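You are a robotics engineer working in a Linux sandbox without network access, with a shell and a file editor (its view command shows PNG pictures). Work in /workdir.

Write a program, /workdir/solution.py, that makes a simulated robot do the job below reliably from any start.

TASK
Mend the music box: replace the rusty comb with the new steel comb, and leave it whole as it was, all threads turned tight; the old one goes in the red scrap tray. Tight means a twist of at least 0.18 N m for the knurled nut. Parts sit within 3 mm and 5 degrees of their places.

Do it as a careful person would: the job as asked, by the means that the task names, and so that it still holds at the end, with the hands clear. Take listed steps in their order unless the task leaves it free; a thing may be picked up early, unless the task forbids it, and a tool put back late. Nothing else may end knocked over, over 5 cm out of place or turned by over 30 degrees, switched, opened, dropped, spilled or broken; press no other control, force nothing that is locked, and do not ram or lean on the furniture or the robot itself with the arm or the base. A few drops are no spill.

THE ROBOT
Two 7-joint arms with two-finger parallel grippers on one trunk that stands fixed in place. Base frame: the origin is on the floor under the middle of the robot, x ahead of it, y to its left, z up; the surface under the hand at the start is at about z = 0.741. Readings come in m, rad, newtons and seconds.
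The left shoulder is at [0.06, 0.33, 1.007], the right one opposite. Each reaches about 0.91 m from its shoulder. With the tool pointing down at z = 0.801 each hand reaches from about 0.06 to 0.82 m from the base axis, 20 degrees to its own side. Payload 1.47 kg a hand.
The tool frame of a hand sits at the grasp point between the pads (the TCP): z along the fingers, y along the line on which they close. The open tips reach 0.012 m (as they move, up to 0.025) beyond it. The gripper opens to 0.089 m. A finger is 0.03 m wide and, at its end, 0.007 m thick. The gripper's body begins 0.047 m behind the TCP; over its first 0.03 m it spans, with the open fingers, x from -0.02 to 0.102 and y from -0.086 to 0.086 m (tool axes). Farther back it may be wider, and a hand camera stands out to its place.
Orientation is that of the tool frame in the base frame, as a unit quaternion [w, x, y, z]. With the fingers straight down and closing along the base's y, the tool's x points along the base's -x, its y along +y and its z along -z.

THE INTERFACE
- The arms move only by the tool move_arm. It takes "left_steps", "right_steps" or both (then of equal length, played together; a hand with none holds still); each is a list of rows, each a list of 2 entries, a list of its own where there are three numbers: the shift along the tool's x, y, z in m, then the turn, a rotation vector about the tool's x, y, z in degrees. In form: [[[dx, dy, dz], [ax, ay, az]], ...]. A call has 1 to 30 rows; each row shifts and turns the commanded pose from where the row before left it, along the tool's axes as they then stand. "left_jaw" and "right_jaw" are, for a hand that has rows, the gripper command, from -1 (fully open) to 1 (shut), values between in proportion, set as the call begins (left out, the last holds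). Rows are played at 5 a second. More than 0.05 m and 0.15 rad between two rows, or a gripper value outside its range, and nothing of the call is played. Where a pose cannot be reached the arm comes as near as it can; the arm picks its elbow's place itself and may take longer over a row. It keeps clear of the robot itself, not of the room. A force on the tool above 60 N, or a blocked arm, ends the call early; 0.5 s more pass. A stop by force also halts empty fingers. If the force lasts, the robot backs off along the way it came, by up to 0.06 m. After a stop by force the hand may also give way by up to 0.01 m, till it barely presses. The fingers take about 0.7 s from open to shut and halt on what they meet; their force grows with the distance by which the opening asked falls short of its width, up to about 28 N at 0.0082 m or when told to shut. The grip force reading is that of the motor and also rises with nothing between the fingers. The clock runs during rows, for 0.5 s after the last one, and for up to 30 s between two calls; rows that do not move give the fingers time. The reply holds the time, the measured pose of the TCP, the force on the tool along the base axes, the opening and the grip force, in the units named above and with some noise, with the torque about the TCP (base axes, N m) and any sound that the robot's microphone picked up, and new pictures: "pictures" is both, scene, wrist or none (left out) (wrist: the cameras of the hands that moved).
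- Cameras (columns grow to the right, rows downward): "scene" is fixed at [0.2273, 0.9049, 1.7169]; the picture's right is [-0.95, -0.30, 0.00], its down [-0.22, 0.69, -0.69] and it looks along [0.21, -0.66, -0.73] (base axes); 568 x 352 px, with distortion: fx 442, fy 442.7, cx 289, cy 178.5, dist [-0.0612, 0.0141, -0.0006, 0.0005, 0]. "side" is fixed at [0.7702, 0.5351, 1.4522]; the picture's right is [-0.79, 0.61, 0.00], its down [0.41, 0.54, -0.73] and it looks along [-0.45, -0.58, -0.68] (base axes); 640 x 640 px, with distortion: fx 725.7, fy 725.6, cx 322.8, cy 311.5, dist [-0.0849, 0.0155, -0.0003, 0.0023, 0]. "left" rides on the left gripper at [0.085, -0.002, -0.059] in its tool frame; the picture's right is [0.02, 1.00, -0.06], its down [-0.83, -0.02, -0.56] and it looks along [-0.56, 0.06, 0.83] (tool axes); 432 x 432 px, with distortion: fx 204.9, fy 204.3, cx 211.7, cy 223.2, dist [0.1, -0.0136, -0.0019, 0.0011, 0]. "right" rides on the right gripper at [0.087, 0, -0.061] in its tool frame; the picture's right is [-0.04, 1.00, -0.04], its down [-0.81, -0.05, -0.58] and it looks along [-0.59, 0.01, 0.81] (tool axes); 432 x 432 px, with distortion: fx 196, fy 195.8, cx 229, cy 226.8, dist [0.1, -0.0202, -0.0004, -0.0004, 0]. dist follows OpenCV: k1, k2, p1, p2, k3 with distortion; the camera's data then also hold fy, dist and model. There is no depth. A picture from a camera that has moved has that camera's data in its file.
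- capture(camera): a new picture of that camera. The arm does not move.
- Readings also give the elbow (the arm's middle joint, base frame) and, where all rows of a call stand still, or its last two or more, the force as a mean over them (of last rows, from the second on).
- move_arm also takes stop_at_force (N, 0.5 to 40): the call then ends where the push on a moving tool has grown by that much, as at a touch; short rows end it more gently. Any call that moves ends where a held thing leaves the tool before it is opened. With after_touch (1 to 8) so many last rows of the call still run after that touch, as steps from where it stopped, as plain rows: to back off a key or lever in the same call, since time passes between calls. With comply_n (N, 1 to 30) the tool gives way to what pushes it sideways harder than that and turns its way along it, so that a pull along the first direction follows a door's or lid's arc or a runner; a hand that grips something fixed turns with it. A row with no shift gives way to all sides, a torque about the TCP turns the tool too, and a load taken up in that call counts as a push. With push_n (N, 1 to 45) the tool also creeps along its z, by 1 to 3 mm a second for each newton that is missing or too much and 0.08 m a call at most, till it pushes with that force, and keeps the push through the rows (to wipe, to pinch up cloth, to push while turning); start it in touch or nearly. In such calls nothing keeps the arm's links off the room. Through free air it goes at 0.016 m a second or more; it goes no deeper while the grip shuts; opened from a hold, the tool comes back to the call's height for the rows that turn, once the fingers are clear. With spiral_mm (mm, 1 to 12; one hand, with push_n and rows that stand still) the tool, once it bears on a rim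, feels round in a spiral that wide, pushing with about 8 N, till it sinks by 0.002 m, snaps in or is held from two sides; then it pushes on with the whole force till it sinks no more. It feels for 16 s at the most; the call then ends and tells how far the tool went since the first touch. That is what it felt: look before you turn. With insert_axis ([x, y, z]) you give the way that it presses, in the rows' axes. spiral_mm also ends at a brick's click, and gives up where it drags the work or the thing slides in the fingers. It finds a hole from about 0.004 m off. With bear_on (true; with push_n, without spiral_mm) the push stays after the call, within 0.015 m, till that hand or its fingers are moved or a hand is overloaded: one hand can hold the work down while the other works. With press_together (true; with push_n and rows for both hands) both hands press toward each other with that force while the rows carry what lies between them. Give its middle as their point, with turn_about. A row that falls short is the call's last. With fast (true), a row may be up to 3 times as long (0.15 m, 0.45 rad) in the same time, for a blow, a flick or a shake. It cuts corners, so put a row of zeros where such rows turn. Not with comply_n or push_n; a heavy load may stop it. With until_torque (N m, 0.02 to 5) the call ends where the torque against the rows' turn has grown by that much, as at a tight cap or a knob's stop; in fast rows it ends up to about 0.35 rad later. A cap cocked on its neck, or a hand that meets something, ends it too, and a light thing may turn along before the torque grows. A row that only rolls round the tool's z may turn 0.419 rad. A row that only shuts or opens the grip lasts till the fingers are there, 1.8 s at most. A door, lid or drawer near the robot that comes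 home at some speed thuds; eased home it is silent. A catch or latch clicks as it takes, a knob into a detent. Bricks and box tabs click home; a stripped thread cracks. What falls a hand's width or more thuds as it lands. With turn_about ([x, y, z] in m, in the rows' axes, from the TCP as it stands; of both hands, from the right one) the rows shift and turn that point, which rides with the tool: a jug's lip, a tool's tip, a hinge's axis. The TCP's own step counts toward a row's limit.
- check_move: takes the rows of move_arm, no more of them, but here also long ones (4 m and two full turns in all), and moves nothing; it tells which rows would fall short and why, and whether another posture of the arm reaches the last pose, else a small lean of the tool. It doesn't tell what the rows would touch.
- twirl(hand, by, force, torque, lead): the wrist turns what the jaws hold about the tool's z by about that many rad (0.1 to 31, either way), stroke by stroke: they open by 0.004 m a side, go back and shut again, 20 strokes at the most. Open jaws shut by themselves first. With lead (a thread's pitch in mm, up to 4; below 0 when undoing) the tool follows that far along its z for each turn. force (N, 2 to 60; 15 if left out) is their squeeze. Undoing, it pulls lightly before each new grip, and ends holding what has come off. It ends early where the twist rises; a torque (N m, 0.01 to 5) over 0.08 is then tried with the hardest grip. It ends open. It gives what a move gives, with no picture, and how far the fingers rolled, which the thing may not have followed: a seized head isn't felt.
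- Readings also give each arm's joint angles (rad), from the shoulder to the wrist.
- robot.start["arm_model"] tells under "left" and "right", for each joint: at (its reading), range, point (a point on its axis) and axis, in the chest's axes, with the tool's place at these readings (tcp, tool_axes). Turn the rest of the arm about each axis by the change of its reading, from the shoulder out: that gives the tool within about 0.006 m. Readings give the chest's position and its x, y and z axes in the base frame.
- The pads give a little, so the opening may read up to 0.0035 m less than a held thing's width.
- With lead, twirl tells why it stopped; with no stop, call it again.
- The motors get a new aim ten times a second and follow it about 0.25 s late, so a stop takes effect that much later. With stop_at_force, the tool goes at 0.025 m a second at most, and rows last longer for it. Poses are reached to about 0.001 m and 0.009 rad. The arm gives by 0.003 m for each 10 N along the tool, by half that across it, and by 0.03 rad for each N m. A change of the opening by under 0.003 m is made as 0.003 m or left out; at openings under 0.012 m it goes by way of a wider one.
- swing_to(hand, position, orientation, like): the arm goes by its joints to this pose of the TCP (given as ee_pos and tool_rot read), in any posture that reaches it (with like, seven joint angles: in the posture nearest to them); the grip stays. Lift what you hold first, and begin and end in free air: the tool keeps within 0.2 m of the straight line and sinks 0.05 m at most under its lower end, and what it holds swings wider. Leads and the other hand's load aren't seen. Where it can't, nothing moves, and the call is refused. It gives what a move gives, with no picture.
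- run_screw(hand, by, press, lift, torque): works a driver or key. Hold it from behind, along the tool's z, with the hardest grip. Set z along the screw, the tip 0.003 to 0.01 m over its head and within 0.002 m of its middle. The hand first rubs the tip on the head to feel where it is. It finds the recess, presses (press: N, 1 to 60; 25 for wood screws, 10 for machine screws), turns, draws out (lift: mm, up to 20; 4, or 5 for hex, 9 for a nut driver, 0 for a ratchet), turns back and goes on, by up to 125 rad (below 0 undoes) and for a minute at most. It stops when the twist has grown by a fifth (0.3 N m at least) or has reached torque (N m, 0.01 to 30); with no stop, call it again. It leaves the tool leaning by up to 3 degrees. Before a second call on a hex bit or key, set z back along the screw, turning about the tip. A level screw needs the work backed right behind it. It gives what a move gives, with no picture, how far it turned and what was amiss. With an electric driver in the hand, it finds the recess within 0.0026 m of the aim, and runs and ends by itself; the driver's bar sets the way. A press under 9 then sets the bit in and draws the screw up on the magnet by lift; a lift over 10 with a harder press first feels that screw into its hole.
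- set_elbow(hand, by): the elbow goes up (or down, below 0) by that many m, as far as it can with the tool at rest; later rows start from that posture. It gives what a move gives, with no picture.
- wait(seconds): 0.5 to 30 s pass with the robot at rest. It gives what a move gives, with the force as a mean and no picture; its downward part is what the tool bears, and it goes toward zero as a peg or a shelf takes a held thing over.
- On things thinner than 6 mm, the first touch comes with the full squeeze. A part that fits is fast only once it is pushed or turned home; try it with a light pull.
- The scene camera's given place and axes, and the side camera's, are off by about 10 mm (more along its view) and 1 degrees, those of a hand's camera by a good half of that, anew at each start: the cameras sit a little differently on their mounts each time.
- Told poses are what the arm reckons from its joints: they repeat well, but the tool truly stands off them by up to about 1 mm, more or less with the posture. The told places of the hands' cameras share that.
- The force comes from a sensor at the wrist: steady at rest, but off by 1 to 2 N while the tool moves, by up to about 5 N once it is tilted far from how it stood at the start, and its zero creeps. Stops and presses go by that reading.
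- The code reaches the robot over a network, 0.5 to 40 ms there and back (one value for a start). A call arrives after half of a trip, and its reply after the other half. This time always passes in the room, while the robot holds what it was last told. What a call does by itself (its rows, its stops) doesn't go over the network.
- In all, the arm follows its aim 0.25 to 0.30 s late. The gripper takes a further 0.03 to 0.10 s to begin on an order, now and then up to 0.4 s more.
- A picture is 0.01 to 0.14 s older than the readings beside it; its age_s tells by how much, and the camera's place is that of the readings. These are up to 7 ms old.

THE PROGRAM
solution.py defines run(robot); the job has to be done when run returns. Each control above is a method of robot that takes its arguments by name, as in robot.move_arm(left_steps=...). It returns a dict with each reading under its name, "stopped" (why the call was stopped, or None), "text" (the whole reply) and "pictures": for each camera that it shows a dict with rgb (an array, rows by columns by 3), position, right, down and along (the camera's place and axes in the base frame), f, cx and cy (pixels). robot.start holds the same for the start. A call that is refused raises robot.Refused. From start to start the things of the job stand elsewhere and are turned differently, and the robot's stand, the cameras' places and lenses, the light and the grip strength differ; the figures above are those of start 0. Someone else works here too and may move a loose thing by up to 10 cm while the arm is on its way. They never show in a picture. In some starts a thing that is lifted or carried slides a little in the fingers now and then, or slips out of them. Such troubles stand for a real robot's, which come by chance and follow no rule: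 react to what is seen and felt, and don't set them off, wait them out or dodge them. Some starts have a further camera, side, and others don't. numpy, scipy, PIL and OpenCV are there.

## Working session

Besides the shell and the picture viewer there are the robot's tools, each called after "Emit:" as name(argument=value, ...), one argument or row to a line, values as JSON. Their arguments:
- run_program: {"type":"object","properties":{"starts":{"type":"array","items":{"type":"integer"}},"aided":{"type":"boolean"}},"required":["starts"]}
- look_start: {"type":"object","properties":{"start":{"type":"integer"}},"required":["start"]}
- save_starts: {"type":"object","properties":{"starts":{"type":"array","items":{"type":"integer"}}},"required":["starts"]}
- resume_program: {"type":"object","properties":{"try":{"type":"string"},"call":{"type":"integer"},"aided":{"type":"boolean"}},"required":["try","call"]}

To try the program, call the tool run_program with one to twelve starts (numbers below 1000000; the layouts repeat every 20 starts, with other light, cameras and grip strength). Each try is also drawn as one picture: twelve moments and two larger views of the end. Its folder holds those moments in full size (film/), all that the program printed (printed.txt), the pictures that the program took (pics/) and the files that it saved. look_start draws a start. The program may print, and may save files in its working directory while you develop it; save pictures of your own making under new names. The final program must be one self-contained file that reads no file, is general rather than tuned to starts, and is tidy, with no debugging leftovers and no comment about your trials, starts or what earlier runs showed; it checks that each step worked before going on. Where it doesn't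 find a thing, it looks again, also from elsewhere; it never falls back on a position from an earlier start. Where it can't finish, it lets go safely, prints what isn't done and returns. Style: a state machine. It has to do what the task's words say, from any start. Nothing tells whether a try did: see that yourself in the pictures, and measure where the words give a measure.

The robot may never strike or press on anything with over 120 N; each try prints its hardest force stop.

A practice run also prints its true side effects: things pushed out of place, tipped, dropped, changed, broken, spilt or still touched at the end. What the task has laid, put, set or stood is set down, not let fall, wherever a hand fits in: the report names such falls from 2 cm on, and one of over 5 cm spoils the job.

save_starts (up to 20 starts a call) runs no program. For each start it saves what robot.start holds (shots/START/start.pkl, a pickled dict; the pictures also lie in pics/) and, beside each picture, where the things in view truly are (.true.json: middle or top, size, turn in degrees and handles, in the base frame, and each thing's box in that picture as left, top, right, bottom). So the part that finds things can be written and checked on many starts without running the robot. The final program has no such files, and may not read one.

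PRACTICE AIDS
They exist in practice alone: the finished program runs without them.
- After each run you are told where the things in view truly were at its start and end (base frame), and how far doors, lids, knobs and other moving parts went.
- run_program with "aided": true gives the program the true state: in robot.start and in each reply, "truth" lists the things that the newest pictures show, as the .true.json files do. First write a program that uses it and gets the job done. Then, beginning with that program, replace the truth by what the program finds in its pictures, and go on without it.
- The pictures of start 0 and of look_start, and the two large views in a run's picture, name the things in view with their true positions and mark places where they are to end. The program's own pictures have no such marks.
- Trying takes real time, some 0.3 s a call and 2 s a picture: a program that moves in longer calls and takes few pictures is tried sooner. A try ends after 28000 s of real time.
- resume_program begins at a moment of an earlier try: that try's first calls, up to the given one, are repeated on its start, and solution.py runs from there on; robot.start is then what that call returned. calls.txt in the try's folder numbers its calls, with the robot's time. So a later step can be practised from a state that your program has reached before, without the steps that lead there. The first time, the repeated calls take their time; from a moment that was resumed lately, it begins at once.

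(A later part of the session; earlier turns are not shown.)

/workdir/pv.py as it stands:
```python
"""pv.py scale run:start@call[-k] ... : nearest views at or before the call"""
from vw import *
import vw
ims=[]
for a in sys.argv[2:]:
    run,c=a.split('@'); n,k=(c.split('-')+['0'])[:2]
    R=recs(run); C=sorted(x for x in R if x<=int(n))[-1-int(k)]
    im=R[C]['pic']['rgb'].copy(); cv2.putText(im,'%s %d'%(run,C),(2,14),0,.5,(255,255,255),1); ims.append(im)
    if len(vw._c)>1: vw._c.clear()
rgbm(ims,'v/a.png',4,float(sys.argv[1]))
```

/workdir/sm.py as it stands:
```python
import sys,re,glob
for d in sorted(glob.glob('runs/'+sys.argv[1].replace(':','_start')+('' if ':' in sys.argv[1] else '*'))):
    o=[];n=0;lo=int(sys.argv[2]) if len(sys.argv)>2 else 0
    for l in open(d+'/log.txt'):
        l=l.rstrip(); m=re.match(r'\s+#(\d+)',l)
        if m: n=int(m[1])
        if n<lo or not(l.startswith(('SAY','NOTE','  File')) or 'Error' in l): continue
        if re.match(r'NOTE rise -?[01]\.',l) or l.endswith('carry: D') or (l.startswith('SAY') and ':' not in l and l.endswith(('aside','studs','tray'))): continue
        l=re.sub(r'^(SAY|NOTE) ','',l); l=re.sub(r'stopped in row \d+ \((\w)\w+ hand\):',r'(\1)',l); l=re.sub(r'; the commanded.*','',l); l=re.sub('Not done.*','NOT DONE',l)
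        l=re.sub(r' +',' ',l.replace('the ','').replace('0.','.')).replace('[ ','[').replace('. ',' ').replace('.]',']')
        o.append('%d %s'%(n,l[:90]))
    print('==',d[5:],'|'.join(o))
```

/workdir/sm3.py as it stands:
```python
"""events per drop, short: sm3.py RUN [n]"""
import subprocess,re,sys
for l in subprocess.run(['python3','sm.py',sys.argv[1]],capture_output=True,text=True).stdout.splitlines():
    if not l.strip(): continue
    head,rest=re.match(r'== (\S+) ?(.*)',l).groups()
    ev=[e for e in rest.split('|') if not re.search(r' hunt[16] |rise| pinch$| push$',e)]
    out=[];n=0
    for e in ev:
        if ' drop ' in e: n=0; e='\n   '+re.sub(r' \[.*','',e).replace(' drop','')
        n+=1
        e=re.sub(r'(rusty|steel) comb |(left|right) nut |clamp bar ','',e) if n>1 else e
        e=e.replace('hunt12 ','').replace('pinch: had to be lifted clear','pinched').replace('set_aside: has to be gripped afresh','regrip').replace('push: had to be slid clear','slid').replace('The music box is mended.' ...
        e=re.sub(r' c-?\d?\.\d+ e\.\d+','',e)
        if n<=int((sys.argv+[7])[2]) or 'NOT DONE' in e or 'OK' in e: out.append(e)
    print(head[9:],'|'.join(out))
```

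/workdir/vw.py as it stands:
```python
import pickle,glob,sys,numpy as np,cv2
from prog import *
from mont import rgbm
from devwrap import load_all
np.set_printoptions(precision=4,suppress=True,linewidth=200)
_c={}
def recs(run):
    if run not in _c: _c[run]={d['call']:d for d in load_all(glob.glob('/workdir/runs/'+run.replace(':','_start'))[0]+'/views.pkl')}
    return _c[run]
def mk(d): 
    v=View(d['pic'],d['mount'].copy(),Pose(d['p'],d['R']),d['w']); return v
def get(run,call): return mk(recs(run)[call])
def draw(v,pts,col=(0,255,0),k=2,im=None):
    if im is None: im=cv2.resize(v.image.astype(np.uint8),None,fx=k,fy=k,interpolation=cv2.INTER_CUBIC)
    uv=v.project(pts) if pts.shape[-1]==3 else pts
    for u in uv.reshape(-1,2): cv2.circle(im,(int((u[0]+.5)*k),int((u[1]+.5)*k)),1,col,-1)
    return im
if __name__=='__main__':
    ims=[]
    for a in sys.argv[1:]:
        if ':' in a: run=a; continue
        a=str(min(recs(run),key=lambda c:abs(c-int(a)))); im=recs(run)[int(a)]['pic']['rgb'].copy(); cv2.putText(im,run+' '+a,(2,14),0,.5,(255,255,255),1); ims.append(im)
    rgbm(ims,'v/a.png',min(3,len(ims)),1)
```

```bash
cd /workdir; python3 sm3.py 034
```

```text
181 
   144 clamp bar|166 [-95 4 3] t0 off 1 t180|
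   225 rusty comb|252 [35 -16 60] t90 off 1 t90|256 slid|283 [-184 30 26] t90 off 321 t6|289 [106 29 32] t102 off 227 t6|
   376 steel comb|403 [31 -1 54] t52 off 1 t126|419 pinched|449 [168 -34 3] t165 off 1 t164|460 hand_over|485 regrip|543 OK
182 
   158 clamp bar|180 [-64 17 7] t90 off 2 t90|209 hand_over|
   276 rusty comb|303 [-84 -19 4] t180 off 2 t180|308 hand_over|380 grasp: isn't between fingers|
   411 steel comb|433 [28 -23 52] t55 off 2 t122|451 pinched|480 [-80 8 2] t165 off 1 t164|485 grasp: isn't between fingers|512 [-95 9 4] t180 off 1 t180|517 hand_over|599 OK
183 
   162 clamp bar|184 [1 12 97] t0 off 1 t0|
   238 rusty comb|265 [36 -25 53] t22 off 2 t22|282 pinched|
   383 steel comb|405 [33 -17 59] t59 off 1 t122|422 pinched|451 [-86 5 6] t178 off 0 t180|455 slid|482 [-88 -24 3] t165 off 1 t164|486 slid|679 NOT DONE
185 
   135 clamp bar|177 [-110 1 4] t180 off 1 t0|
   224 rusty comb|257 [-76 -5 4] t180 off 1 t180|261 slid|289 [-74 149 5] t180 off 1 t180|295 lift: (l) held thing left tool|323 [-80 148 3] t164 off 1 t164|329 hand_over|
   412 steel comb|436 [33 26 54] t18 off 1 t21|456 lift: sticks|480 [32 25 54] t20 off 1 t21|497 pinched|568 OK
186 
   164 clamp bar|186 [28 31 55] t180 off 1 t173|186 push: can't be reached|212 [28 31 55] t180 off 2 t173|212 push: can't be reached|238 [28 31 55] t0 off 1 t173|238 push: can't be reached|264 NOT DONE
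187 
   130 clamp bar|152 [0 11 93] t0 off 2 t0|
   205 rusty comb|231 [32 -24 56] t122 off 2 t122|237 [32 -24 56] t122 off 2 t122|254 pinched|286 [-71 -195 5] t180 off 2 t180|292 hand_over|317 regrip|
   413 steel comb|435 [32 -11 56] t122 off 2 t122|452 pinched|484 [-75 -181 6] t180 off 1 t180|491 hand_over|515 regrip|568 OK
189 
   141 clamp bar|163 [-135 46 3] t0 off 2 t0|
   203 rusty comb|230 [33 -10 58] t121 off 2 t122|247 pinched|280 [-142 -84 4] t180 off 3 t180|285 hand_over|310 regrip|
   406 steel comb|428 [33 -8 58] t57 off 2 t122|445 pinched|478 [-120 -93 5] t180 off 2 t180|483 hand_over|508 regrip|563 OK
191 
   161 clamp bar|183 [-91 25 3] t0 off 2 t0|
   223 rusty comb|255 [46 -4 42] t0 off 2 t0|272 pinched|302 [-159 37 5] t0 off 1 t0|
   377 steel comb|404 [32 8 55] t126 off 2 t126|421 pinched|451 [-129 27 5] t180 off 1 t180|454 slid|481 [-94 26 5] t180 off 2 t180|486 hand_over|568 OK
198 
   159 clamp bar|181 [-174 -52 3] t0 off 1 t0|
   221 rusty comb|247 [31 -12 49] t21 off 1 t22|263 pinched|292 [-115 30 4] t0 off 1 t0|
   359 steel comb|381 [31 -22 54] t59 off 1 t122|399 pinched|431 [-208 -141 5] t3 off 3 t164|437 grasp: isn't between fingers|466 [-215 -141 5] t180 off 0 t180|473 hand_over|555 OK
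199 
   140 clamp bar|172 set_aside: doesn't lie as it was put|194 [0 0 57] t0 off 246 t0|200 [67 -231 2] t180 off 1 t0|
   241 rusty comb|267 [30 -29 53] t121 off 1 t122|282 pinched|310 [-56 -233 4] t180 off 2 t180|321 hand_over|344 scrap: tray has been moved|351 scrap: (r) held thing left tool|
   428 steel comb|450 [33 -10 49] t16 off 1 t22|465 pinched|493 [-59 -232 4] t0 off 2 t0|529 OK
```

```bash
cd /workdir; python3 sm3.py 034:183 30 | tail -1 | cut -c100-900; grep -A6 "STATE push" runs/034_start183/log.txt | grep stop_at_force | sed -E "s/ T \[.*j \[[^]]*\]//; s/the force on.*//" | cut -c1-150 | head -8; python3 sm3.py 034:181 20 | sed -n 3p; python3 pv.py .8 034:183@451 034:183@482 034:183@570 034:183@675 034:186@186-1 034:186@186 034:181@252 034:182@378
```

```text
|482 [-88 -24 3] t165 off 1 t164|486 slid|517 [-86 -143 3] t164 off 1 t164|524 hand_over|527 hand_over: (r) held thing left tool|554 [16 7 72] t142 off 1 t141|562 hand_over|569 hand_over: isn't seen in other hand|575 hand_over|581 hand_over: isn't seen in other hand|587 hand_over|593 hand_over: isn't seen in other hand|599 hand_over|605 hand_over: isn't seen in other hand|611 hand_over|617 hand_over: isn't seen in other hand|623 hand_over|629 hand_over: isn't seen in other hand|635 hand_over|641 hand_over: isn't seen in other hand|647 hand_over|653 hand_over: isn't seen in other hand|659 hand_over|666 hand_over: isn't seen in other hand|672 hand_over|679 NOT DONE
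   #453 1490.8 move_ l n15 {'stop_at_force': 3} p [0.3671, 0.1069, 0.7727] F [-0.9, 0.6, -0.5] stopped in row 15 (left hand): 
   #455 1494.4 move_ l n11 {'stop_at_force': 4} p [0.3664, 0.077, 0.7754] F [-1.0, 1.3, -0.2]  
   #484 1588.9 move_ l n15 {'stop_at_force': 3} p [0.3664, 0.0772, 0.7723] F [-0.7, 0.5, 0.0]  
   #485 1595.5 move_ l n30 {'stop_at_force': 4} p [0.3645, -0.0094, 0.7716] F [-0.9, 0.7, -0.2]  
   #486 1598.2 move_ l n11 {'stop_at_force': 4} p [0.3647, -0.0419, 0.7717] F [-0.9, 0.8, -0.1]  
   225 rusty comb|252 [35 -16 60] t90 off 1 t90|256 slid|283 [-184 30 26] t90 off 321 t6|289 [106 29 32] t102 off 227 t6|
```

View /workdir/v/a.png

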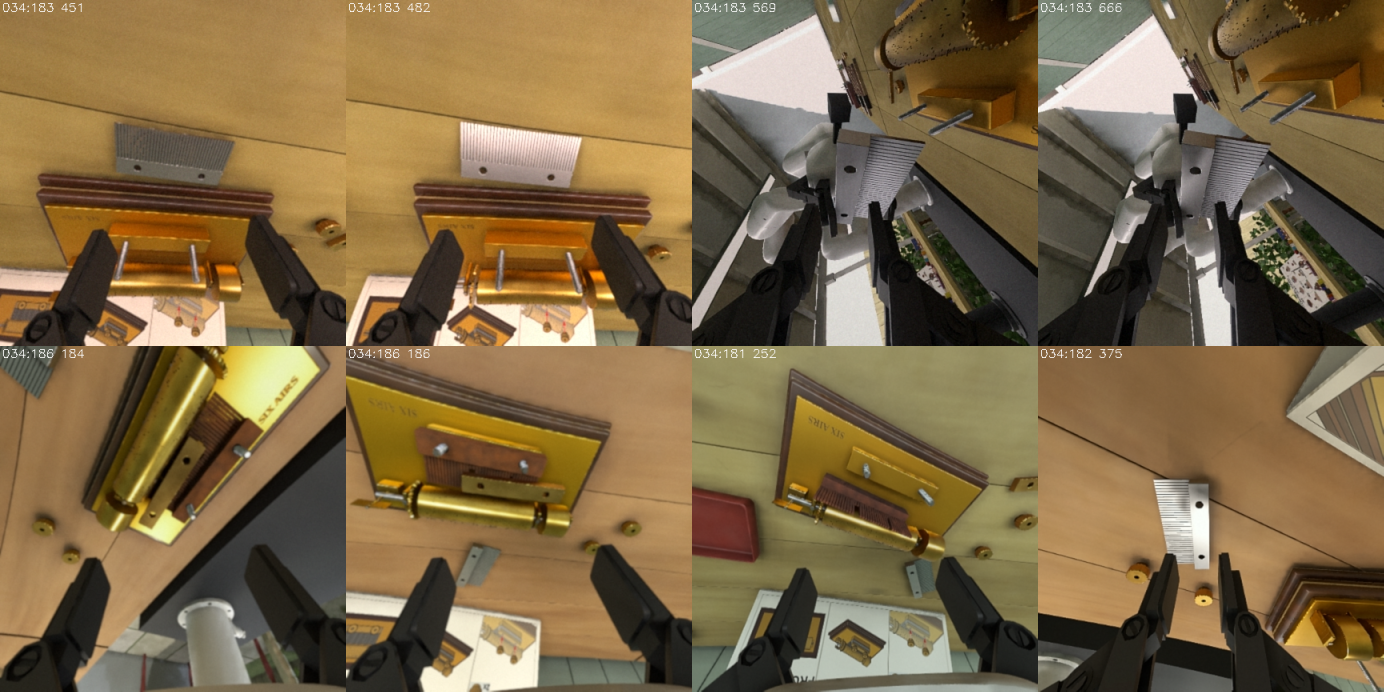

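```bash
cd /workdir && ls && wc -l src/*.py
```

```text
__pycache__
an12.py
ba0.py
build.py
cal.pkl
cal2.pkl
cases.py
dev0.py
dev_solution.py
devwrap.py
drop_data.py
drop_route.py
drop_studs.py
drop_test.py
ed.py
gap_test.py
geo0.py
geo1.py
insp.pkl
insp.py
jam_test.py
jl.py
lv.py
mock.py
mont.py
pics
prog.py
pv.py
res_cases.txt
res_test.py
runs
shots
slides.py
slips.py
sm.py
sm2.py
sm3.py
solution.py
src
src_v1b
start0
sv_data.py
t1.py
t10.py
t11.py
t12.py
t13.py
t14.py
t15.py
t16.py
t17.py
t18.py
t19.py
t2.py
t20.py
t21.py
t22.py
t23.py
t24.py
t25.py
t26.pkl
t26.py
t27.py
t28.py
t29.py
t3.py
t30.py
t31.pkl
t31.py
t32.py
t33.py
t34.py
t35.py
t3b.py
t4.py
t5.py
t6.py
t7.py
t8.py
t9.py
t_common.py
tl.py
tw.py
v
v1_prog.py
v2_prog.py
v3_prog.py
v4_prog.py
vis0.py
vw.py
   183 src/a_geom.py
   328 src/b_vision.py
   184 src/b_vision2.py
   206 src/c_arm.py
   252 src/d_world.py
  1043 src/e_job.py
  2196 total
```

```bash
cd /workdir && sed -n 1,520p src/e_job.py
```

```text
# ---------------------------------------------------------------- the workshop

class Workshop:
    """What is known of the bench, and the moves that keep clear of it."""

    ROUND_TRIP = ((20, 0.19, 0.02), (90, 0.2, 0), (90, 0.145, 0.02), (150, 0.16, 0.03), (210, 0.2, 0.02),
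                  (270, 0.18, 0.01))

    def __init__(self, robot):
        self.arms = [Arm(robot, "left"), Arm(robot, "right")]
        self.box = self.scale = self.tray = self.bench = None
        self.parts = []
        self.arm = self.witness = self.arms[0]
        self.held = self.grip = self.span = None
        self.setbacks = 0

    @property
    def table(self):
        return self.box.p[2]

    @property
    def held_pose(self):
        return self.arm.tool @ self.grip.inverse()

    def other(self, arm):
        return self.arms[arm is self.arms[0]]

    def place_box(self, box):
        self.box = box
        for part in self.parts:
            if part.on_studs:
                part.pose = box @ part.seat

    def solids(self, without=None):
        parts = [(part.pose, part.solid) for part in self.parts
                 if part.pose is not None and part not in (without, self.held)]
        return [(self.box, BOX_SOLID * self.scale), (self.tray.pose, self.tray.solid)] + parts

    def obstacles(self, without=None):
        return np.concatenate([pose(skin(solid)) for pose, solid in self.solids(without)] + [self.bench.leaflet])

    def sunk(self, points, without, depth=0.004):
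        """Which points lie that deep in the table or in a thing."""
        inside = points[..., 2] < self.table - depth / 2
        for pose, solid in self.solids(without):
            core = grown(solid[np.ptp(solid, axis=1).min(1) > 2 * depth], -depth)
            if len(core):
                inside |= gap(pose, core, points) == 0
        return inside

    def load(self, view):
        """The held part, as a solid that hides things in a view."""
        return [(view.tool @ self.grip.inverse(), grown(self.held.solid, 0.004))] if self.held else []

    def clearance(self, pose, solid, points):
        """How far a solid stays from the points; nothing if it dips into the table."""
        if pose(corners(solid))[..., 2].min() < self.table - 0.0015:
            return 0.0
        near = points[norm(points[:, :2] - pose.p[:2]) < (0.15 if pose.R[2, 2] ** 2 > 0.95 else 0.33)]
        return gap(pose, solid, near).min(initial=1.0)

    def lowest(self, aim, outer, points, margin):
        """The lowest height for the tool at which its blocks, given by their corners, stay clear."""
        level = Pose.level([aim[0], aim[1], 0], aim[3])
        outer = level.inside(tool_pose(np.r_[aim[:2], 0, aim[3:]])(outer))
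        low, high = outer.min(1) - margin, outer.max(1) + margin
        points = level.inside(points[norm(points[:, :2] - aim[:2]) < np.abs(outer[..., :2]).max() * 1.5 + margin])
        under = ((points[:, None, :2] > low[:, :2]) & (points[:, None, :2] < high[:, :2])).all(-1)
        return (np.where(under, points[:, None, 2], 0).max(0, initial=self.table) - low[:, 2]).max()

    def floor(self, aims, opening=None):
        """The lowest safe height of the tool at each aim."""
        outer, margin = corners(hand_solid(max(self.arm.opening, opening or 0))), 0.02
        if self.held:
            outer, margin = np.r_[outer, self.grip.inside(corners(self.held.solid))], 0.012
        points = self.obstacles()
        return np.array([self.lowest(aim, outer, points, margin) for aim in aims])

    def way(self, aims, opening=None):
        """A path through the aims that rises over what is in the way; with a part it keeps low."""
        legs = []
        for start, goal in zip([self.arm.aim, *aims], aims):
            change = goal - start
            leg = np.linspace(start, goal, int(max(norm(change[:2]) / 0.012, np.abs(change[3:]).sum() / 0.1)) + 2)
            height = np.maximum(leg[:, 2].min() if self.held else leg[:, 2],
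                                maximum_filter1d(self.floor(leg, opening), 3))
            leg[:, 2] = np.minimum(np.maximum.accumulate(height), np.maximum.accumulate(height[::-1])[::-1])
            legs.append(leg)
        return np.concatenate(legs)

    def travel(self, *aims, opening=None):
        path = self.way(aims, opening)
        if path[0, 2] > self.arm.aim[2] + 0.004:
            self.arm.follow(path[:1], step=0.012)
        self.arm.glide([*path[1:], aims[-1]], 0.012 if self.held else 0.02, opening)

    def withdraw(self, arm):
        """Takes an empty hand back along its fingers and up, out of the work."""
        back = drawn_back(arm.aim, 0.05)
        with suppress(Setback):
            arm.glide([back, raised(back, max(self.table + 0.16 - back[2], 0))], 0.01)

    def rest(self, arm):
        goal = arm.upright([0.3, 0.42 * arm.sign, self.table + 0.3], 0.9 * arm.sign)
        if norm(arm.aim[:3] - goal[:3]) > 0.02:
            working, held = self.arm, self.held
            self.arm, self.held = arm, None
            try:
                self.withdraw(arm)
                self.travel(goal)
                arm.unwind()
            finally:
                self.arm, self.held = working, held

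    def use(self, arm):
        """Makes an arm the working one, with its camera calibrated and the other out of the way."""
        self.rest(self.other(arm))
        if arm.wound:
            self.rest(arm)
        self.arm = arm
        if not arm.calibrated:
            self.measure_box()

    def nearest_arm(self, point):
        return min(self.arms, key=lambda arm: norm((point - arm.shoulder)[:2]) - 0.12 * (arm is self.arm))

    def look_down(self, point, height, yaw=None, ahead=0.05):
        """A view from above a point; ahead puts the tool beyond it, and so the camera over it."""
        arm = self.arm
        yaw = arm.upright(point, arm.aim[3] if yaw is None else yaw)[3]
        goal = arm.upright(point + UP * height + ahead * heading(yaw), yaw)
        for _ in range(20):
            lifted = raised(goal, max(self.floor([goal], 0.089)[0] - goal[2], 0))
            if arm.reaches(lifted):
                break
            outward = goal[:3] - arm.shoulder
            step = unit(outward * [1, 1, 0]) * (0.015 if norm(outward[:2]) < 0.4 else -0.015)
            goal = arm.upright(goal[:3] + step, yaw)
        self.travel(lifted, opening=None if self.held else 0.089)
        return arm.look()

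    def spot_box(self, attempt, first):
        """Finds the box roughly, from high up; gives the view, or None."""
        middle = self.box((BOX_MIDDLE * self.scale, 0, 0))
        view = self.look_down(middle, 0.26 + 0.02 * attempt, self.box.yaw + self.arm.sign * (0.4 + 0.8 * attempt), 0)
        box, scale, score = find_box([view], middle, 0.28)
        if score < 0.45:
            return None
        if np.cos(box.yaw - self.box.yaw) < 0:
            box = half_turned(box, scale)
        if first:
            self.scale = scale
        self.place_box(box @ Pose((BOX_MIDDLE * (scale - self.scale), 0, 0)))
        return view

    def measure_box(self, first=False, moved=False):
        """Measures the box from all round and gives the views; an uncalibrated camera is calibrated on it."""
        arm, known = self.arm, self.box
        for attempt in range(5):
            if (first or moved or attempt) and not self.spot_box(attempt, first):
                continue
            order = 1 if arm.twist(arm.aim) < np.pi else -1
            views = [self.look_down(self.box.p, height, self.box.yaw + arm.sign * np.radians(angle), ahead)
                     for angle, height, ahead in self.ROUND_TRIP[::order]][::order]
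            for box in (self.box, half_turned(self.box, self.scale))[:1 + first]:
                box, scale, edges, bores = calibrate(views, box, self.scale, first, not arm.calibrated, self.load)
                unmoved = not first and box.near(known, 0.002, 0.025)
                if edges > (0.25 if unmoved else 0.55) and (bores > 0.6 or not first):
                    self.scale, self.witness, arm.calibrated = scale, arm, True
                    self.place_box(box)
                    return views
        raise GiveUp("the music box can't be made out")

    def check_box(self):
        """Looks whether the box still stands as it did; in doubt it is measured again."""
        aim, opening, known, view = self.arm.aim, self.arm.opening, self.box, self.arm.look()
        fit = Fit([view], plate_shape(self.scale), known, [0.005, 0.005, 0, 0, 0, 0.03], (0.005, 0.002),
                  box_cover(known, self.scale) + self.load(view))
        along, across = np.abs((fit.pose.p - known.p) @ view.tool.R[:, :2])
        if fit.edges < 0.45 or along > 0.0035 or across > 0.002 or abs(wrap(fit.pose.yaw - known.yaw)) > 0.018:
            self.measure_box(moved=fit.edges < 0.45)
            if not self.box.near(known, 0.001, 0.008):
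                raise Setback("the box has been moved")
            self.travel(aim, opening=None if self.held else opening)

    def touch(self, point, yaw):
        """Feels with shut fingers for a level face at about a point; gives how much higher it is."""
        arm = self.arm
        aim = arm.upright(point + UP * FINGER_TIP, yaw)
        self.travel(raised(aim, 0.045), opening=0.012)
        self.check_box()
        if not arm.feel(raised(aim, 0.012), 4, 0.004):
            arm.feel(raised(aim, -0.03), 3, 0.001)
        arm.pause(2)
        rise = arm.tool.p[2] - aim[2]
        arm.glide([raised(aim, 0.05)], 0.01)
        return rise

    def measure_tray(self):
        for attempt in range(6):
            height = (0.08 if self.held else 0.16) + 0.03 * attempt
            view = self.look_down(self.tray.pose.p, height, self.arm.sign * 0.8 * attempt, 0.03)
            solids = [(self.box, BOX_SOLID * self.scale)] + self.load(view)
            tray, score = find_tray([view], self.tray.pose.p * [1, 1, 0] + UP * self.table, 0.25, solids)
            if score < 0.4:
                continue
            moved = norm(tray.pose.p - self.tray.pose.p) > 0.035
            self.tray = tray
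            if tray.refit([view], solids) > 0.55 and not moved:
                return view
        raise GiveUp("the scrap tray can't be made out")

    # ---- finding a part

    def spot_steel_comb(self, views):
        grid = level_grid(np.array([0.48, 0, self.table + 0.006]), (0.28, 0.6), 0.002)
        outline = scaled(rectangle(-0.025, 0.025, -0.055, 0.055, 0), self.scale)
        solids = [(pose, grown(solid, 0.005)) for pose, solid in self.solids()]
        best = search(views, [outline], grid, np.radians(np.arange(-90, 90, 4)), greyness, solids,
                      self.bench.at(self.bench.inset, grid) > 0.02)
        return peaks(best, grid, 1, 0.05)[0][1].shifted(-UP * 0.006)

    def spot_level(self, part, view, centre):
        """The best fit of a part that lies level on the table round a centre, or None."""
        shape, solids = part.shape, self.solids(part)
        outline = np.concatenate([shape.outline] + [circle(*hole, shape.bore, 12) for hole in shape.holes])
        yaws = [0] if part.round else part.pose.yaw + np.radians(np.arange(-90, 90, 3))
        grid = level_grid(centre + UP * part.height, 0.19, 0.0012)
        free = np.all([gap(pose, solid, grid) > 0.004 for pose, solid in solids[2:]], 0)
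        best = search([view], [outline[outline[:, 0] < part.width]], grid, yaws, None, solids, free)
        fits = [Fit([view], shape, pose @ Pose.level(-UP * part.height, flip), part.slack(0.003, 0.001),
                    (0.003, 0.0015), solids)
                for _, pose, _ in peaks(best, grid, 5, 0.02) for flip in (0, np.pi)[:1 + part.toothed]]
        fits = [fit for fit in fits if part.borne_out(fit) and part.looks_right(view, fit.pose, solids)]
        return max(fits, key=lambda fit: fit.edges + 0.5 * fit.holes, default=None)

    def hunt(self, part, changes, centre, half):
        """The part's pose, whatever it is, as the changes show it round the centre; none floats in the air."""
        def sunk(points):
            return self.sunk(points, part)

        for change in changes if part.metal != "brass" else ():
            change.evidence[change.brassy] = -0.7
        hints = [pose.shifted(UP * by) for pose in (part.pose, self.box @ part.seat)
                 for by in np.arange(-0.05, 0.04, 0.002)]
        hints = [hint for hint in hints if norm((hint.p - centre)[:2]) < half]
        hunt = Hunt(part.body, changes, changed_places(changes, centre, half, sunk), hints, sunk)
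        points = part.points(hunt.pose)
        drop = min(points[:, 2].min() - self.table, *(gap(*thing, points).min() for thing in self.solids(part)))
        if drop > 0.006 or part.round and sunk(hunt.pose([part.body.middle])).any():
            hunt.cover = hunt.edges = 0
        if hunt.pose.tilt > np.pi / 2 and not (part.round or part.toothed):
            hunt.pose = hunt.pose @ Pose(UP * part.height, turn([0, np.pi, 0]))
        return hunt

    def oddities(self, view, part):
        """What a view shows on the table besides the known things."""
        solids = self.solids(part)
        change = Change(view, self.table, solids, bench=self.bench)
        for pose, solid in solids:
            change.ignore(pose, solid)
        return change

    def inspect(self, part, point, changes=()):
        """Looks closely at a place from three sides; gives True if the part is there, lying any way."""
        arm = self.arm
        centre = point * [1, 1, 0] + UP * self.table
        aim = np.r_[centre, 0, 0, 0]
        twists = sorted((1.2, np.pi, 2 * np.pi - 1.2), reverse=bool(arm.twist(arm.aim) > np.pi))
        views = [self.look_down(point, 0.1, arm.twisted(aim, twist)[3], 0.015) for twist in twists]
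        close = [self.oddities(view, part) for view in views]
        hunt = self.hunt(part, [*close, *close, *changes], centre, 0.07)
        if not part.shows_in(hunt, views, self.solids(part), 0.9 if self.setbacks < 6 else 0.5):
            return False
        sinking = part.points(hunt.pose)[:, 2].min() - self.table
        part.pose, part.sure = hunt.pose.shifted(-UP * sinking * (sinking < 0.003)), True
        return True

    def spot_on_stud(self, part, views):
        """The best fit of a nut that sits on its stud, or None."""
        fits = [Fit(views, part.shape, (self.box @ part.seat).shifted(UP * rise), part.slack(0.0005, 0.002),
                    (0.003, 0.0015), self.solids(part)) for rise in (0, 0.005)]
        fits = [fit for fit in fits if part.borne_out(fit)]
        return max(fits, key=lambda fit: fit.edges, default=None)


# ---------------------------------------------------------------- the plans

ASIDE, TRAY, STUDS = "aside", "into the tray", "onto the studs"


class Planner(Workshop):
    """Chooses grips, places and routes for the step at hand."""

    def __init__(self, robot):
        super().__init__(robot)
        self.steps = []

    @property
    def part(self):
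        return self.steps[0][0]

    @property
    def place(self):
        return self.steps[0][1]

    def choose_grip(self, pose):
        """The best arm, grip and opening to take the part from a pose, or None."""
        part, best = self.part, (np.inf, None)
        points = self.obstacles(part)
        for grip, spare in product(part.grips, (0.014, 0.007)):
            tool = pose @ grip.pose
            cost = grip.cost + 0.1 * (spare < 0.01) + 5 * (np.pi - tool.tilt) ** 2
            if cost > best[0] or np.pi - tool.tilt > 0.85:
                continue
            room = self.clearance(tool, hand_solid(grip.width + spare), points)
            for arm in self.arms if room > 0.001 else ():
                aim = arm.aim_at(tool)
                if not arm.reaches(aim):
                    continue
                total = cost + 60 * max(0.008 - room, 0) + 0.3 * (arm is not self.arm)
                total += 0.03 * abs(arm.twist(aim) - 2.2) + 3 * max(-0.1 - arm.sign * aim[1], 0)
                if self.place != ASIDE and grip.upright:
                    goal = self.final_pose(arm, grip.pose)
                    total += 1.5 if goal is None else 0.02 * abs(arm.aim_at(goal @ grip.pose)[3] - aim[3])
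                if total < best[0]:
                    best = (total, (arm, grip, grip.width + spare))
        return best[1]

    def hover(self, aim, opening):
        """The aim from which the fingers go straight to a grip."""
        aims = np.array([drawn_back(aim, back) for back in np.arange(0.045, 0.13, 0.005)])
        return next(iter(aims[aims[:, 2] > self.floor(aims, opening) - 0.008]), aims[-1])

    def final_pose(self, arm, grip):
        """Where the part ends this step if it is held so, or None if the arm can't get it there."""
        part = self.part
        if self.place == TRAY:
            poses = [self.tray.pose @ Pose.level(UP * TRAY_FLOOR, flip) @ Pose((0.006 - part.body.middle[0], 0, 0))
                     for flip in (0, np.pi)]
        elif norm(grip.p[:2]) > 0.004 or grip.R[2, 2] > -0.998:
            return None
        elif part.round:
            yaws = self.box.yaw + arm.sign * np.pi / 2 - grip.yaw + np.array([0, 0.5, -0.5])
            poses = [Pose.level(self.box(part.seat.p), yaw) for yaw in yaws]
        else:
            poses = [self.box @ part.seat]
        return next((pose for pose in poses if arm.reaches(arm.aim_at(pose @ grip))), None)

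    def parking_spots(self, size):
        """The bare places of a size for the held part; first those nearby, and surely well within the table's edges."""
        arm, bench, known = self.arm, self.bench, self.obstacles()[::20]
        fit = (bench.room > size + 0.015) & (bench.inset > size + 0.035) & (arm.sign * bench.grid[..., 1] > -0.2)
        spots = bench.grid[::3, ::3][fit[::3, ::3]] * [1, 1, 0] + UP * self.table
        front = (known[:, 0] + 0.2 * np.abs(known[:, 1] - spots[:, 1:2])).min(1)
        costs = norm(spots - self.held_pose.p) + np.maximum(-arm.sign * spots[:, 1], 0)
        costs += 1.5 * np.maximum(0.16 - bench.at(bench.inset, spots), 0) + 2 * np.maximum(front - spots[:, 0], 0)
        costs += 1.5 * np.maximum(self.box.inside(spots)[:, 0] - 0.08, 0)
        costs += 3 * np.maximum(0.24 - norm(spots - self.box.p), 0) * (self.place == ASIDE)
        return spots[np.argsort(costs)]

    def parking_pose(self):
        """A free place for the held part, from which it can be taken straight to its end.

        A part that is held aslant keeps some of its tilt, and rights itself when it is let go.
        """
        part, arm, bench, points = self.held, self.arm, self.bench, self.obstacles()
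        tilt = Pose(R=turn(unit(np.cross(UP, self.grip.R[:, 2])) * max(np.pi - self.grip.tilt - 0.48, 0)))
        tilt = tilt.shifted(-UP * tilt(corners(part.solid))[..., 2].min())
        plain = [grip.pose for grip in part.grips if grip.cost == 0]
        hand, fallback = hand_solid(part.width + 0.016), None
        for spot in self.parking_spots(norm(part.solid[..., :2]).max()):
            if norm((points - spot)[:, :2]).min() < 0.045:
                continue
            poses = [Pose.level(spot, self.held_pose.yaw + by) @ tilt for by in np.radians(range(0, 360, 15))]
            for pose in sorted(poses, key=lambda pose: norm(arm.aim_at(pose @ self.grip)[3:] - arm.aim[3:])):
                aim = arm.aim_at(pose @ self.grip)
                under_hand = np.linspace(aim, drawn_back(aim, 0.3), 8)
                if (not arm.reaches(aim, 0.2) or bench.at(bench.room, under_hand).min() < 0.02
                        or self.clearance(pose, part.solid, points) < 0.035
                        or self.clearance(pose @ self.grip, hand, points) < 0.015):
                    continue
                fallback = fallback or pose
                if self.place == ASIDE or any(
                        other.reaches(other.aim_at(pose @ grip)) and self.final_pose(other, grip)
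                        and self.clearance(pose @ grip, hand, points) > 0.01
                        for other in self.arms for grip in plain):
                    return pose
        if fallback is None:
            raise GiveUp(f"there is no room for the {part.name}")
        return fallback

    def low_route(self, goal):
        """The aims by which the held part gets to a goal with the least of its way high up."""
        arm, bench = self.arm, self.bench
        low = self.table + self.grip.p[2] + 0.015
        chains = [[arm.aim], [goal]]
        for side in (1, -1):
            corner, end = (self.box(np.array([x, side * 0.21, 0]) * self.scale) for x in (0.17, 0))
            chains += [chain for chain in ([end], [corner, end], [end, corner])
                       if bench.at(bench.inset, chain).min() > 0.07]
        routes = [[np.r_[spot[:2], low, end[3:]] for spot in chain] for chain in chains for end in (arm.aim, goal)]
        routes = [[goal]] + [route + [goal] for route in routes if all(arm.reaches(aim) for aim in route)]
        return min(routes, key=lambda route: (self.way(route)[:, 2] - low + 0.01).sum())

    def meeting(self, taker):
        """Where the working hand offers its part so that the other can take it from above, and that grip."""
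        part, giver, points = self.held, self.arm, self.obstacles()
        fingers, outer = self.grip(skin(hand_solid(giver.opening + 0.01), 0.004)), corners(hand_solid(0.06))
        grips = [grip for grip in part.grips if grip.pose.tilt > 3
                 and gap(grip.pose, hand_solid(grip.width + 0.007), fingers).min() > 0.003]

        def possible(arm, aim):
            return (arm.reaches(aim) and arm.reaches(drawn_back(aim, 0.1)) and norm(aim[4:]) < 1.7
                    and self.lowest(aim, outer, points, 0.015) < aim[2])

        for skew in product((0, 0.5, -0.5), (0,), (0, 0.5, -0.5)):
            best = (np.inf, None)
            for grip, roll, x in product(grips, np.radians(range(0, 360, 30)) + self.setbacks, (0.44, 0.5)):
                if grip.cost > best[0]:
                    break
                apart = (self.grip.R[:, 2] - grip.pose.R[:, 2]) * giver.sign
                across = Rotation.align_vectors([[0, -1, 0]], [apart])[0].as_matrix()
                pose = Pose([x, 0, self.table + 0.18], turn(skew) @ turn([0, roll, 0]) @ across)
                aims = [(arm, arm.aim_at(pose @ hold)) for arm, hold in ((giver, self.grip), (taker, grip.pose))]
                cost = grip.cost + 2 * x + sum(0.05 * (arm.twist(aim) - np.pi) ** 2 + 0.3 * norm(aim[4:])
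                                               for arm, aim in aims)
                if cost < best[0] and all(possible(*pair) for pair in aims):
                    best = (cost, (pose, grip))
            if best[1]:
                return best[1]
        raise GiveUp(f"the {part.name} can't be turned over")

    def pusher(self, yaw, length):
        """The aim from which shut fingers push the part so far along a heading, or None if they find no room."""
        part, arm = self.part, self.arm
        points, outer = self.obstacles(part), corners(hand_solid(0))
        line = Pose.level(part.middle * [1, 1, 0], yaw)
        own = line.inside(part.points())
        for offset, quarter in product((0, 0.004, -0.004, 0.008, -0.008, 0.012, -0.012), (1, 3, 0, 2)):
            wide, thick = (0.015, 0.008) if quarter % 2 else (0.008, 0.015)
            ahead = own[np.abs(own[:, 1] - offset) < wide]
            tail = ahead[ahead[:, 0] < ahead[:, 0].min(initial=0) + 0.008]
            if not len(tail):
                continue
            start = line((tail[:, 0].min() - thick - 0.004, offset, part.middle[2] + FINGER_TIP))
            aim = arm.aim_at(Pose.level(start, yaw + quarter * np.pi / 2) @ Pose(R=DOWN))
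            if not arm.reaches(aim):
                continue
            path = np.linspace(aim, aim + np.r_[heading(yaw) * length, 0, 0, 0], int(length / 0.016) + 2)
            aim[2] = max(self.lowest(stage, outer, points, 0.002) for stage in path)
            if aim[2] - FINGER_TIP < tail[:, 2].max() - 0.004:
                return aim
        return None

    def push_plan(self):
        """The shortest push after which the part can be gripped: where the fingers start and end."""
        part = self.part
        own = part.points()
        wedged = self.sunk(own, part, 0.002).sum() + 3
        yaws = (self.box if part.round else part.pose).yaw + np.radians(range(0, 360, 45))
        for length in np.arange(0.03, 0.18, 0.01):
            yaws = [yaw for yaw in yaws if self.sunk(own + heading(yaw) * length, part, 0.002).sum() <= wedged]
            for yaw in yaws:
                free = self.choose_grip(part.pose.shifted(heading(yaw) * (length - 0.02)))
                aim = self.pusher(yaw, length) if free else None
                if aim is not None:
                    return aim, aim + np.r_[heading(yaw) * length, 0, 0, 0]
        self.setbacks += 3
        raise Setback(f"the {part.name} can't be reached")

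    def pincer(self, arm):
        """The aim from which an arm's shut fingers press on its end of a long part, or None."""
        part, points = self.part, self.obstacles(self.part)
        x, y, _ = axis = part.pose.R[:, 1] * np.sign(part.pose.R[1, 1])
        if part.round or y < 0.35 or np.hypot(x, y) < 0.9:
            return None
        end = Pose.level(part.pose(UP * part.height / 2) + arm.sign * axis * part.length / 2, np.arctan2(-x, y))
        slant = turn([-0.3 * arm.sign, 0, 0]) @ turn(UP * np.pi) @ DOWN
        edge, best = np.linspace([-0.012, 0, 0], [0.012, 0, 0], 25) - [0, 0.003 * arm.sign, 0], (0, None)
        for offset, rise in product(np.arange(-0.02, 0.021, 0.002), np.arange(-0.008, 0.005, 0.002)):
            tool = end @ Pose((offset, 0.013 * arm.sign, rise - 0.002), slant) @ Pose(-UP * FINGER_TIP)
            hold = (gap(part.pose, part.solid, end(edge + [offset, 0, rise])) == 0).sum()
            hold = min(hold, 12) - 300 * abs(rise - 0.001) - 50 * abs(offset)
            if hold > best[0] and self.clearance(tool, hand_solid(0), points) > 0.001:
                best = (hold, arm.aim_at(tool)) if arm.reaches(arm.aim_at(tool)) else best
        return best[1]

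    def pinched_shift(self):
        """How far both hands carry the part between them to a bare place."""
        part, bench, points = self.held, self.bench, self.obstacles()
        line = np.linspace(*(drawn_back(arm.aim, -FINGER_TIP)[:3] for arm in self.arms), 8)
        covered = np.r_[line, line + 0.03 * part.toothed * unit(part.pose.R[:, 0] * [1, 1, 0])]
        for spot in self.parking_spots(0.015):
            shift = spot + UP * 0.006 - line.mean(0)
            aims = [(arm, arm.aim + np.r_[shift, 0, 0, 0]) for arm in self.arms]
            if (bench.at(bench.room, covered + shift).min() > 0.02 and all(arm.reaches(aim) for arm, aim in aims)
                    and norm((points[::4] - shift - covered[:, None])[..., :2]).min() > 0.028
                    and all(self.clearance(tool_pose(aim), hand_solid(0), points) > 0.012 for _, aim in aims)):
                return shift
        raise Setback(f"there is no room for the {part.name}")


# ---------------------------------------------------------------- the job

TORQUE, LEAD = 0.24, 1.1
THREAD = 0.008


class Job(Planner):
    """The state machine. Each state is a method that gives the name of the next one."""

    def __init__(self, robot):
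        super().__init__(robot)
        self.fitter = self.overview = self.reference = self.origin = None
        self.choice = self.opening = self.goal = None
        self.regrip = False
```

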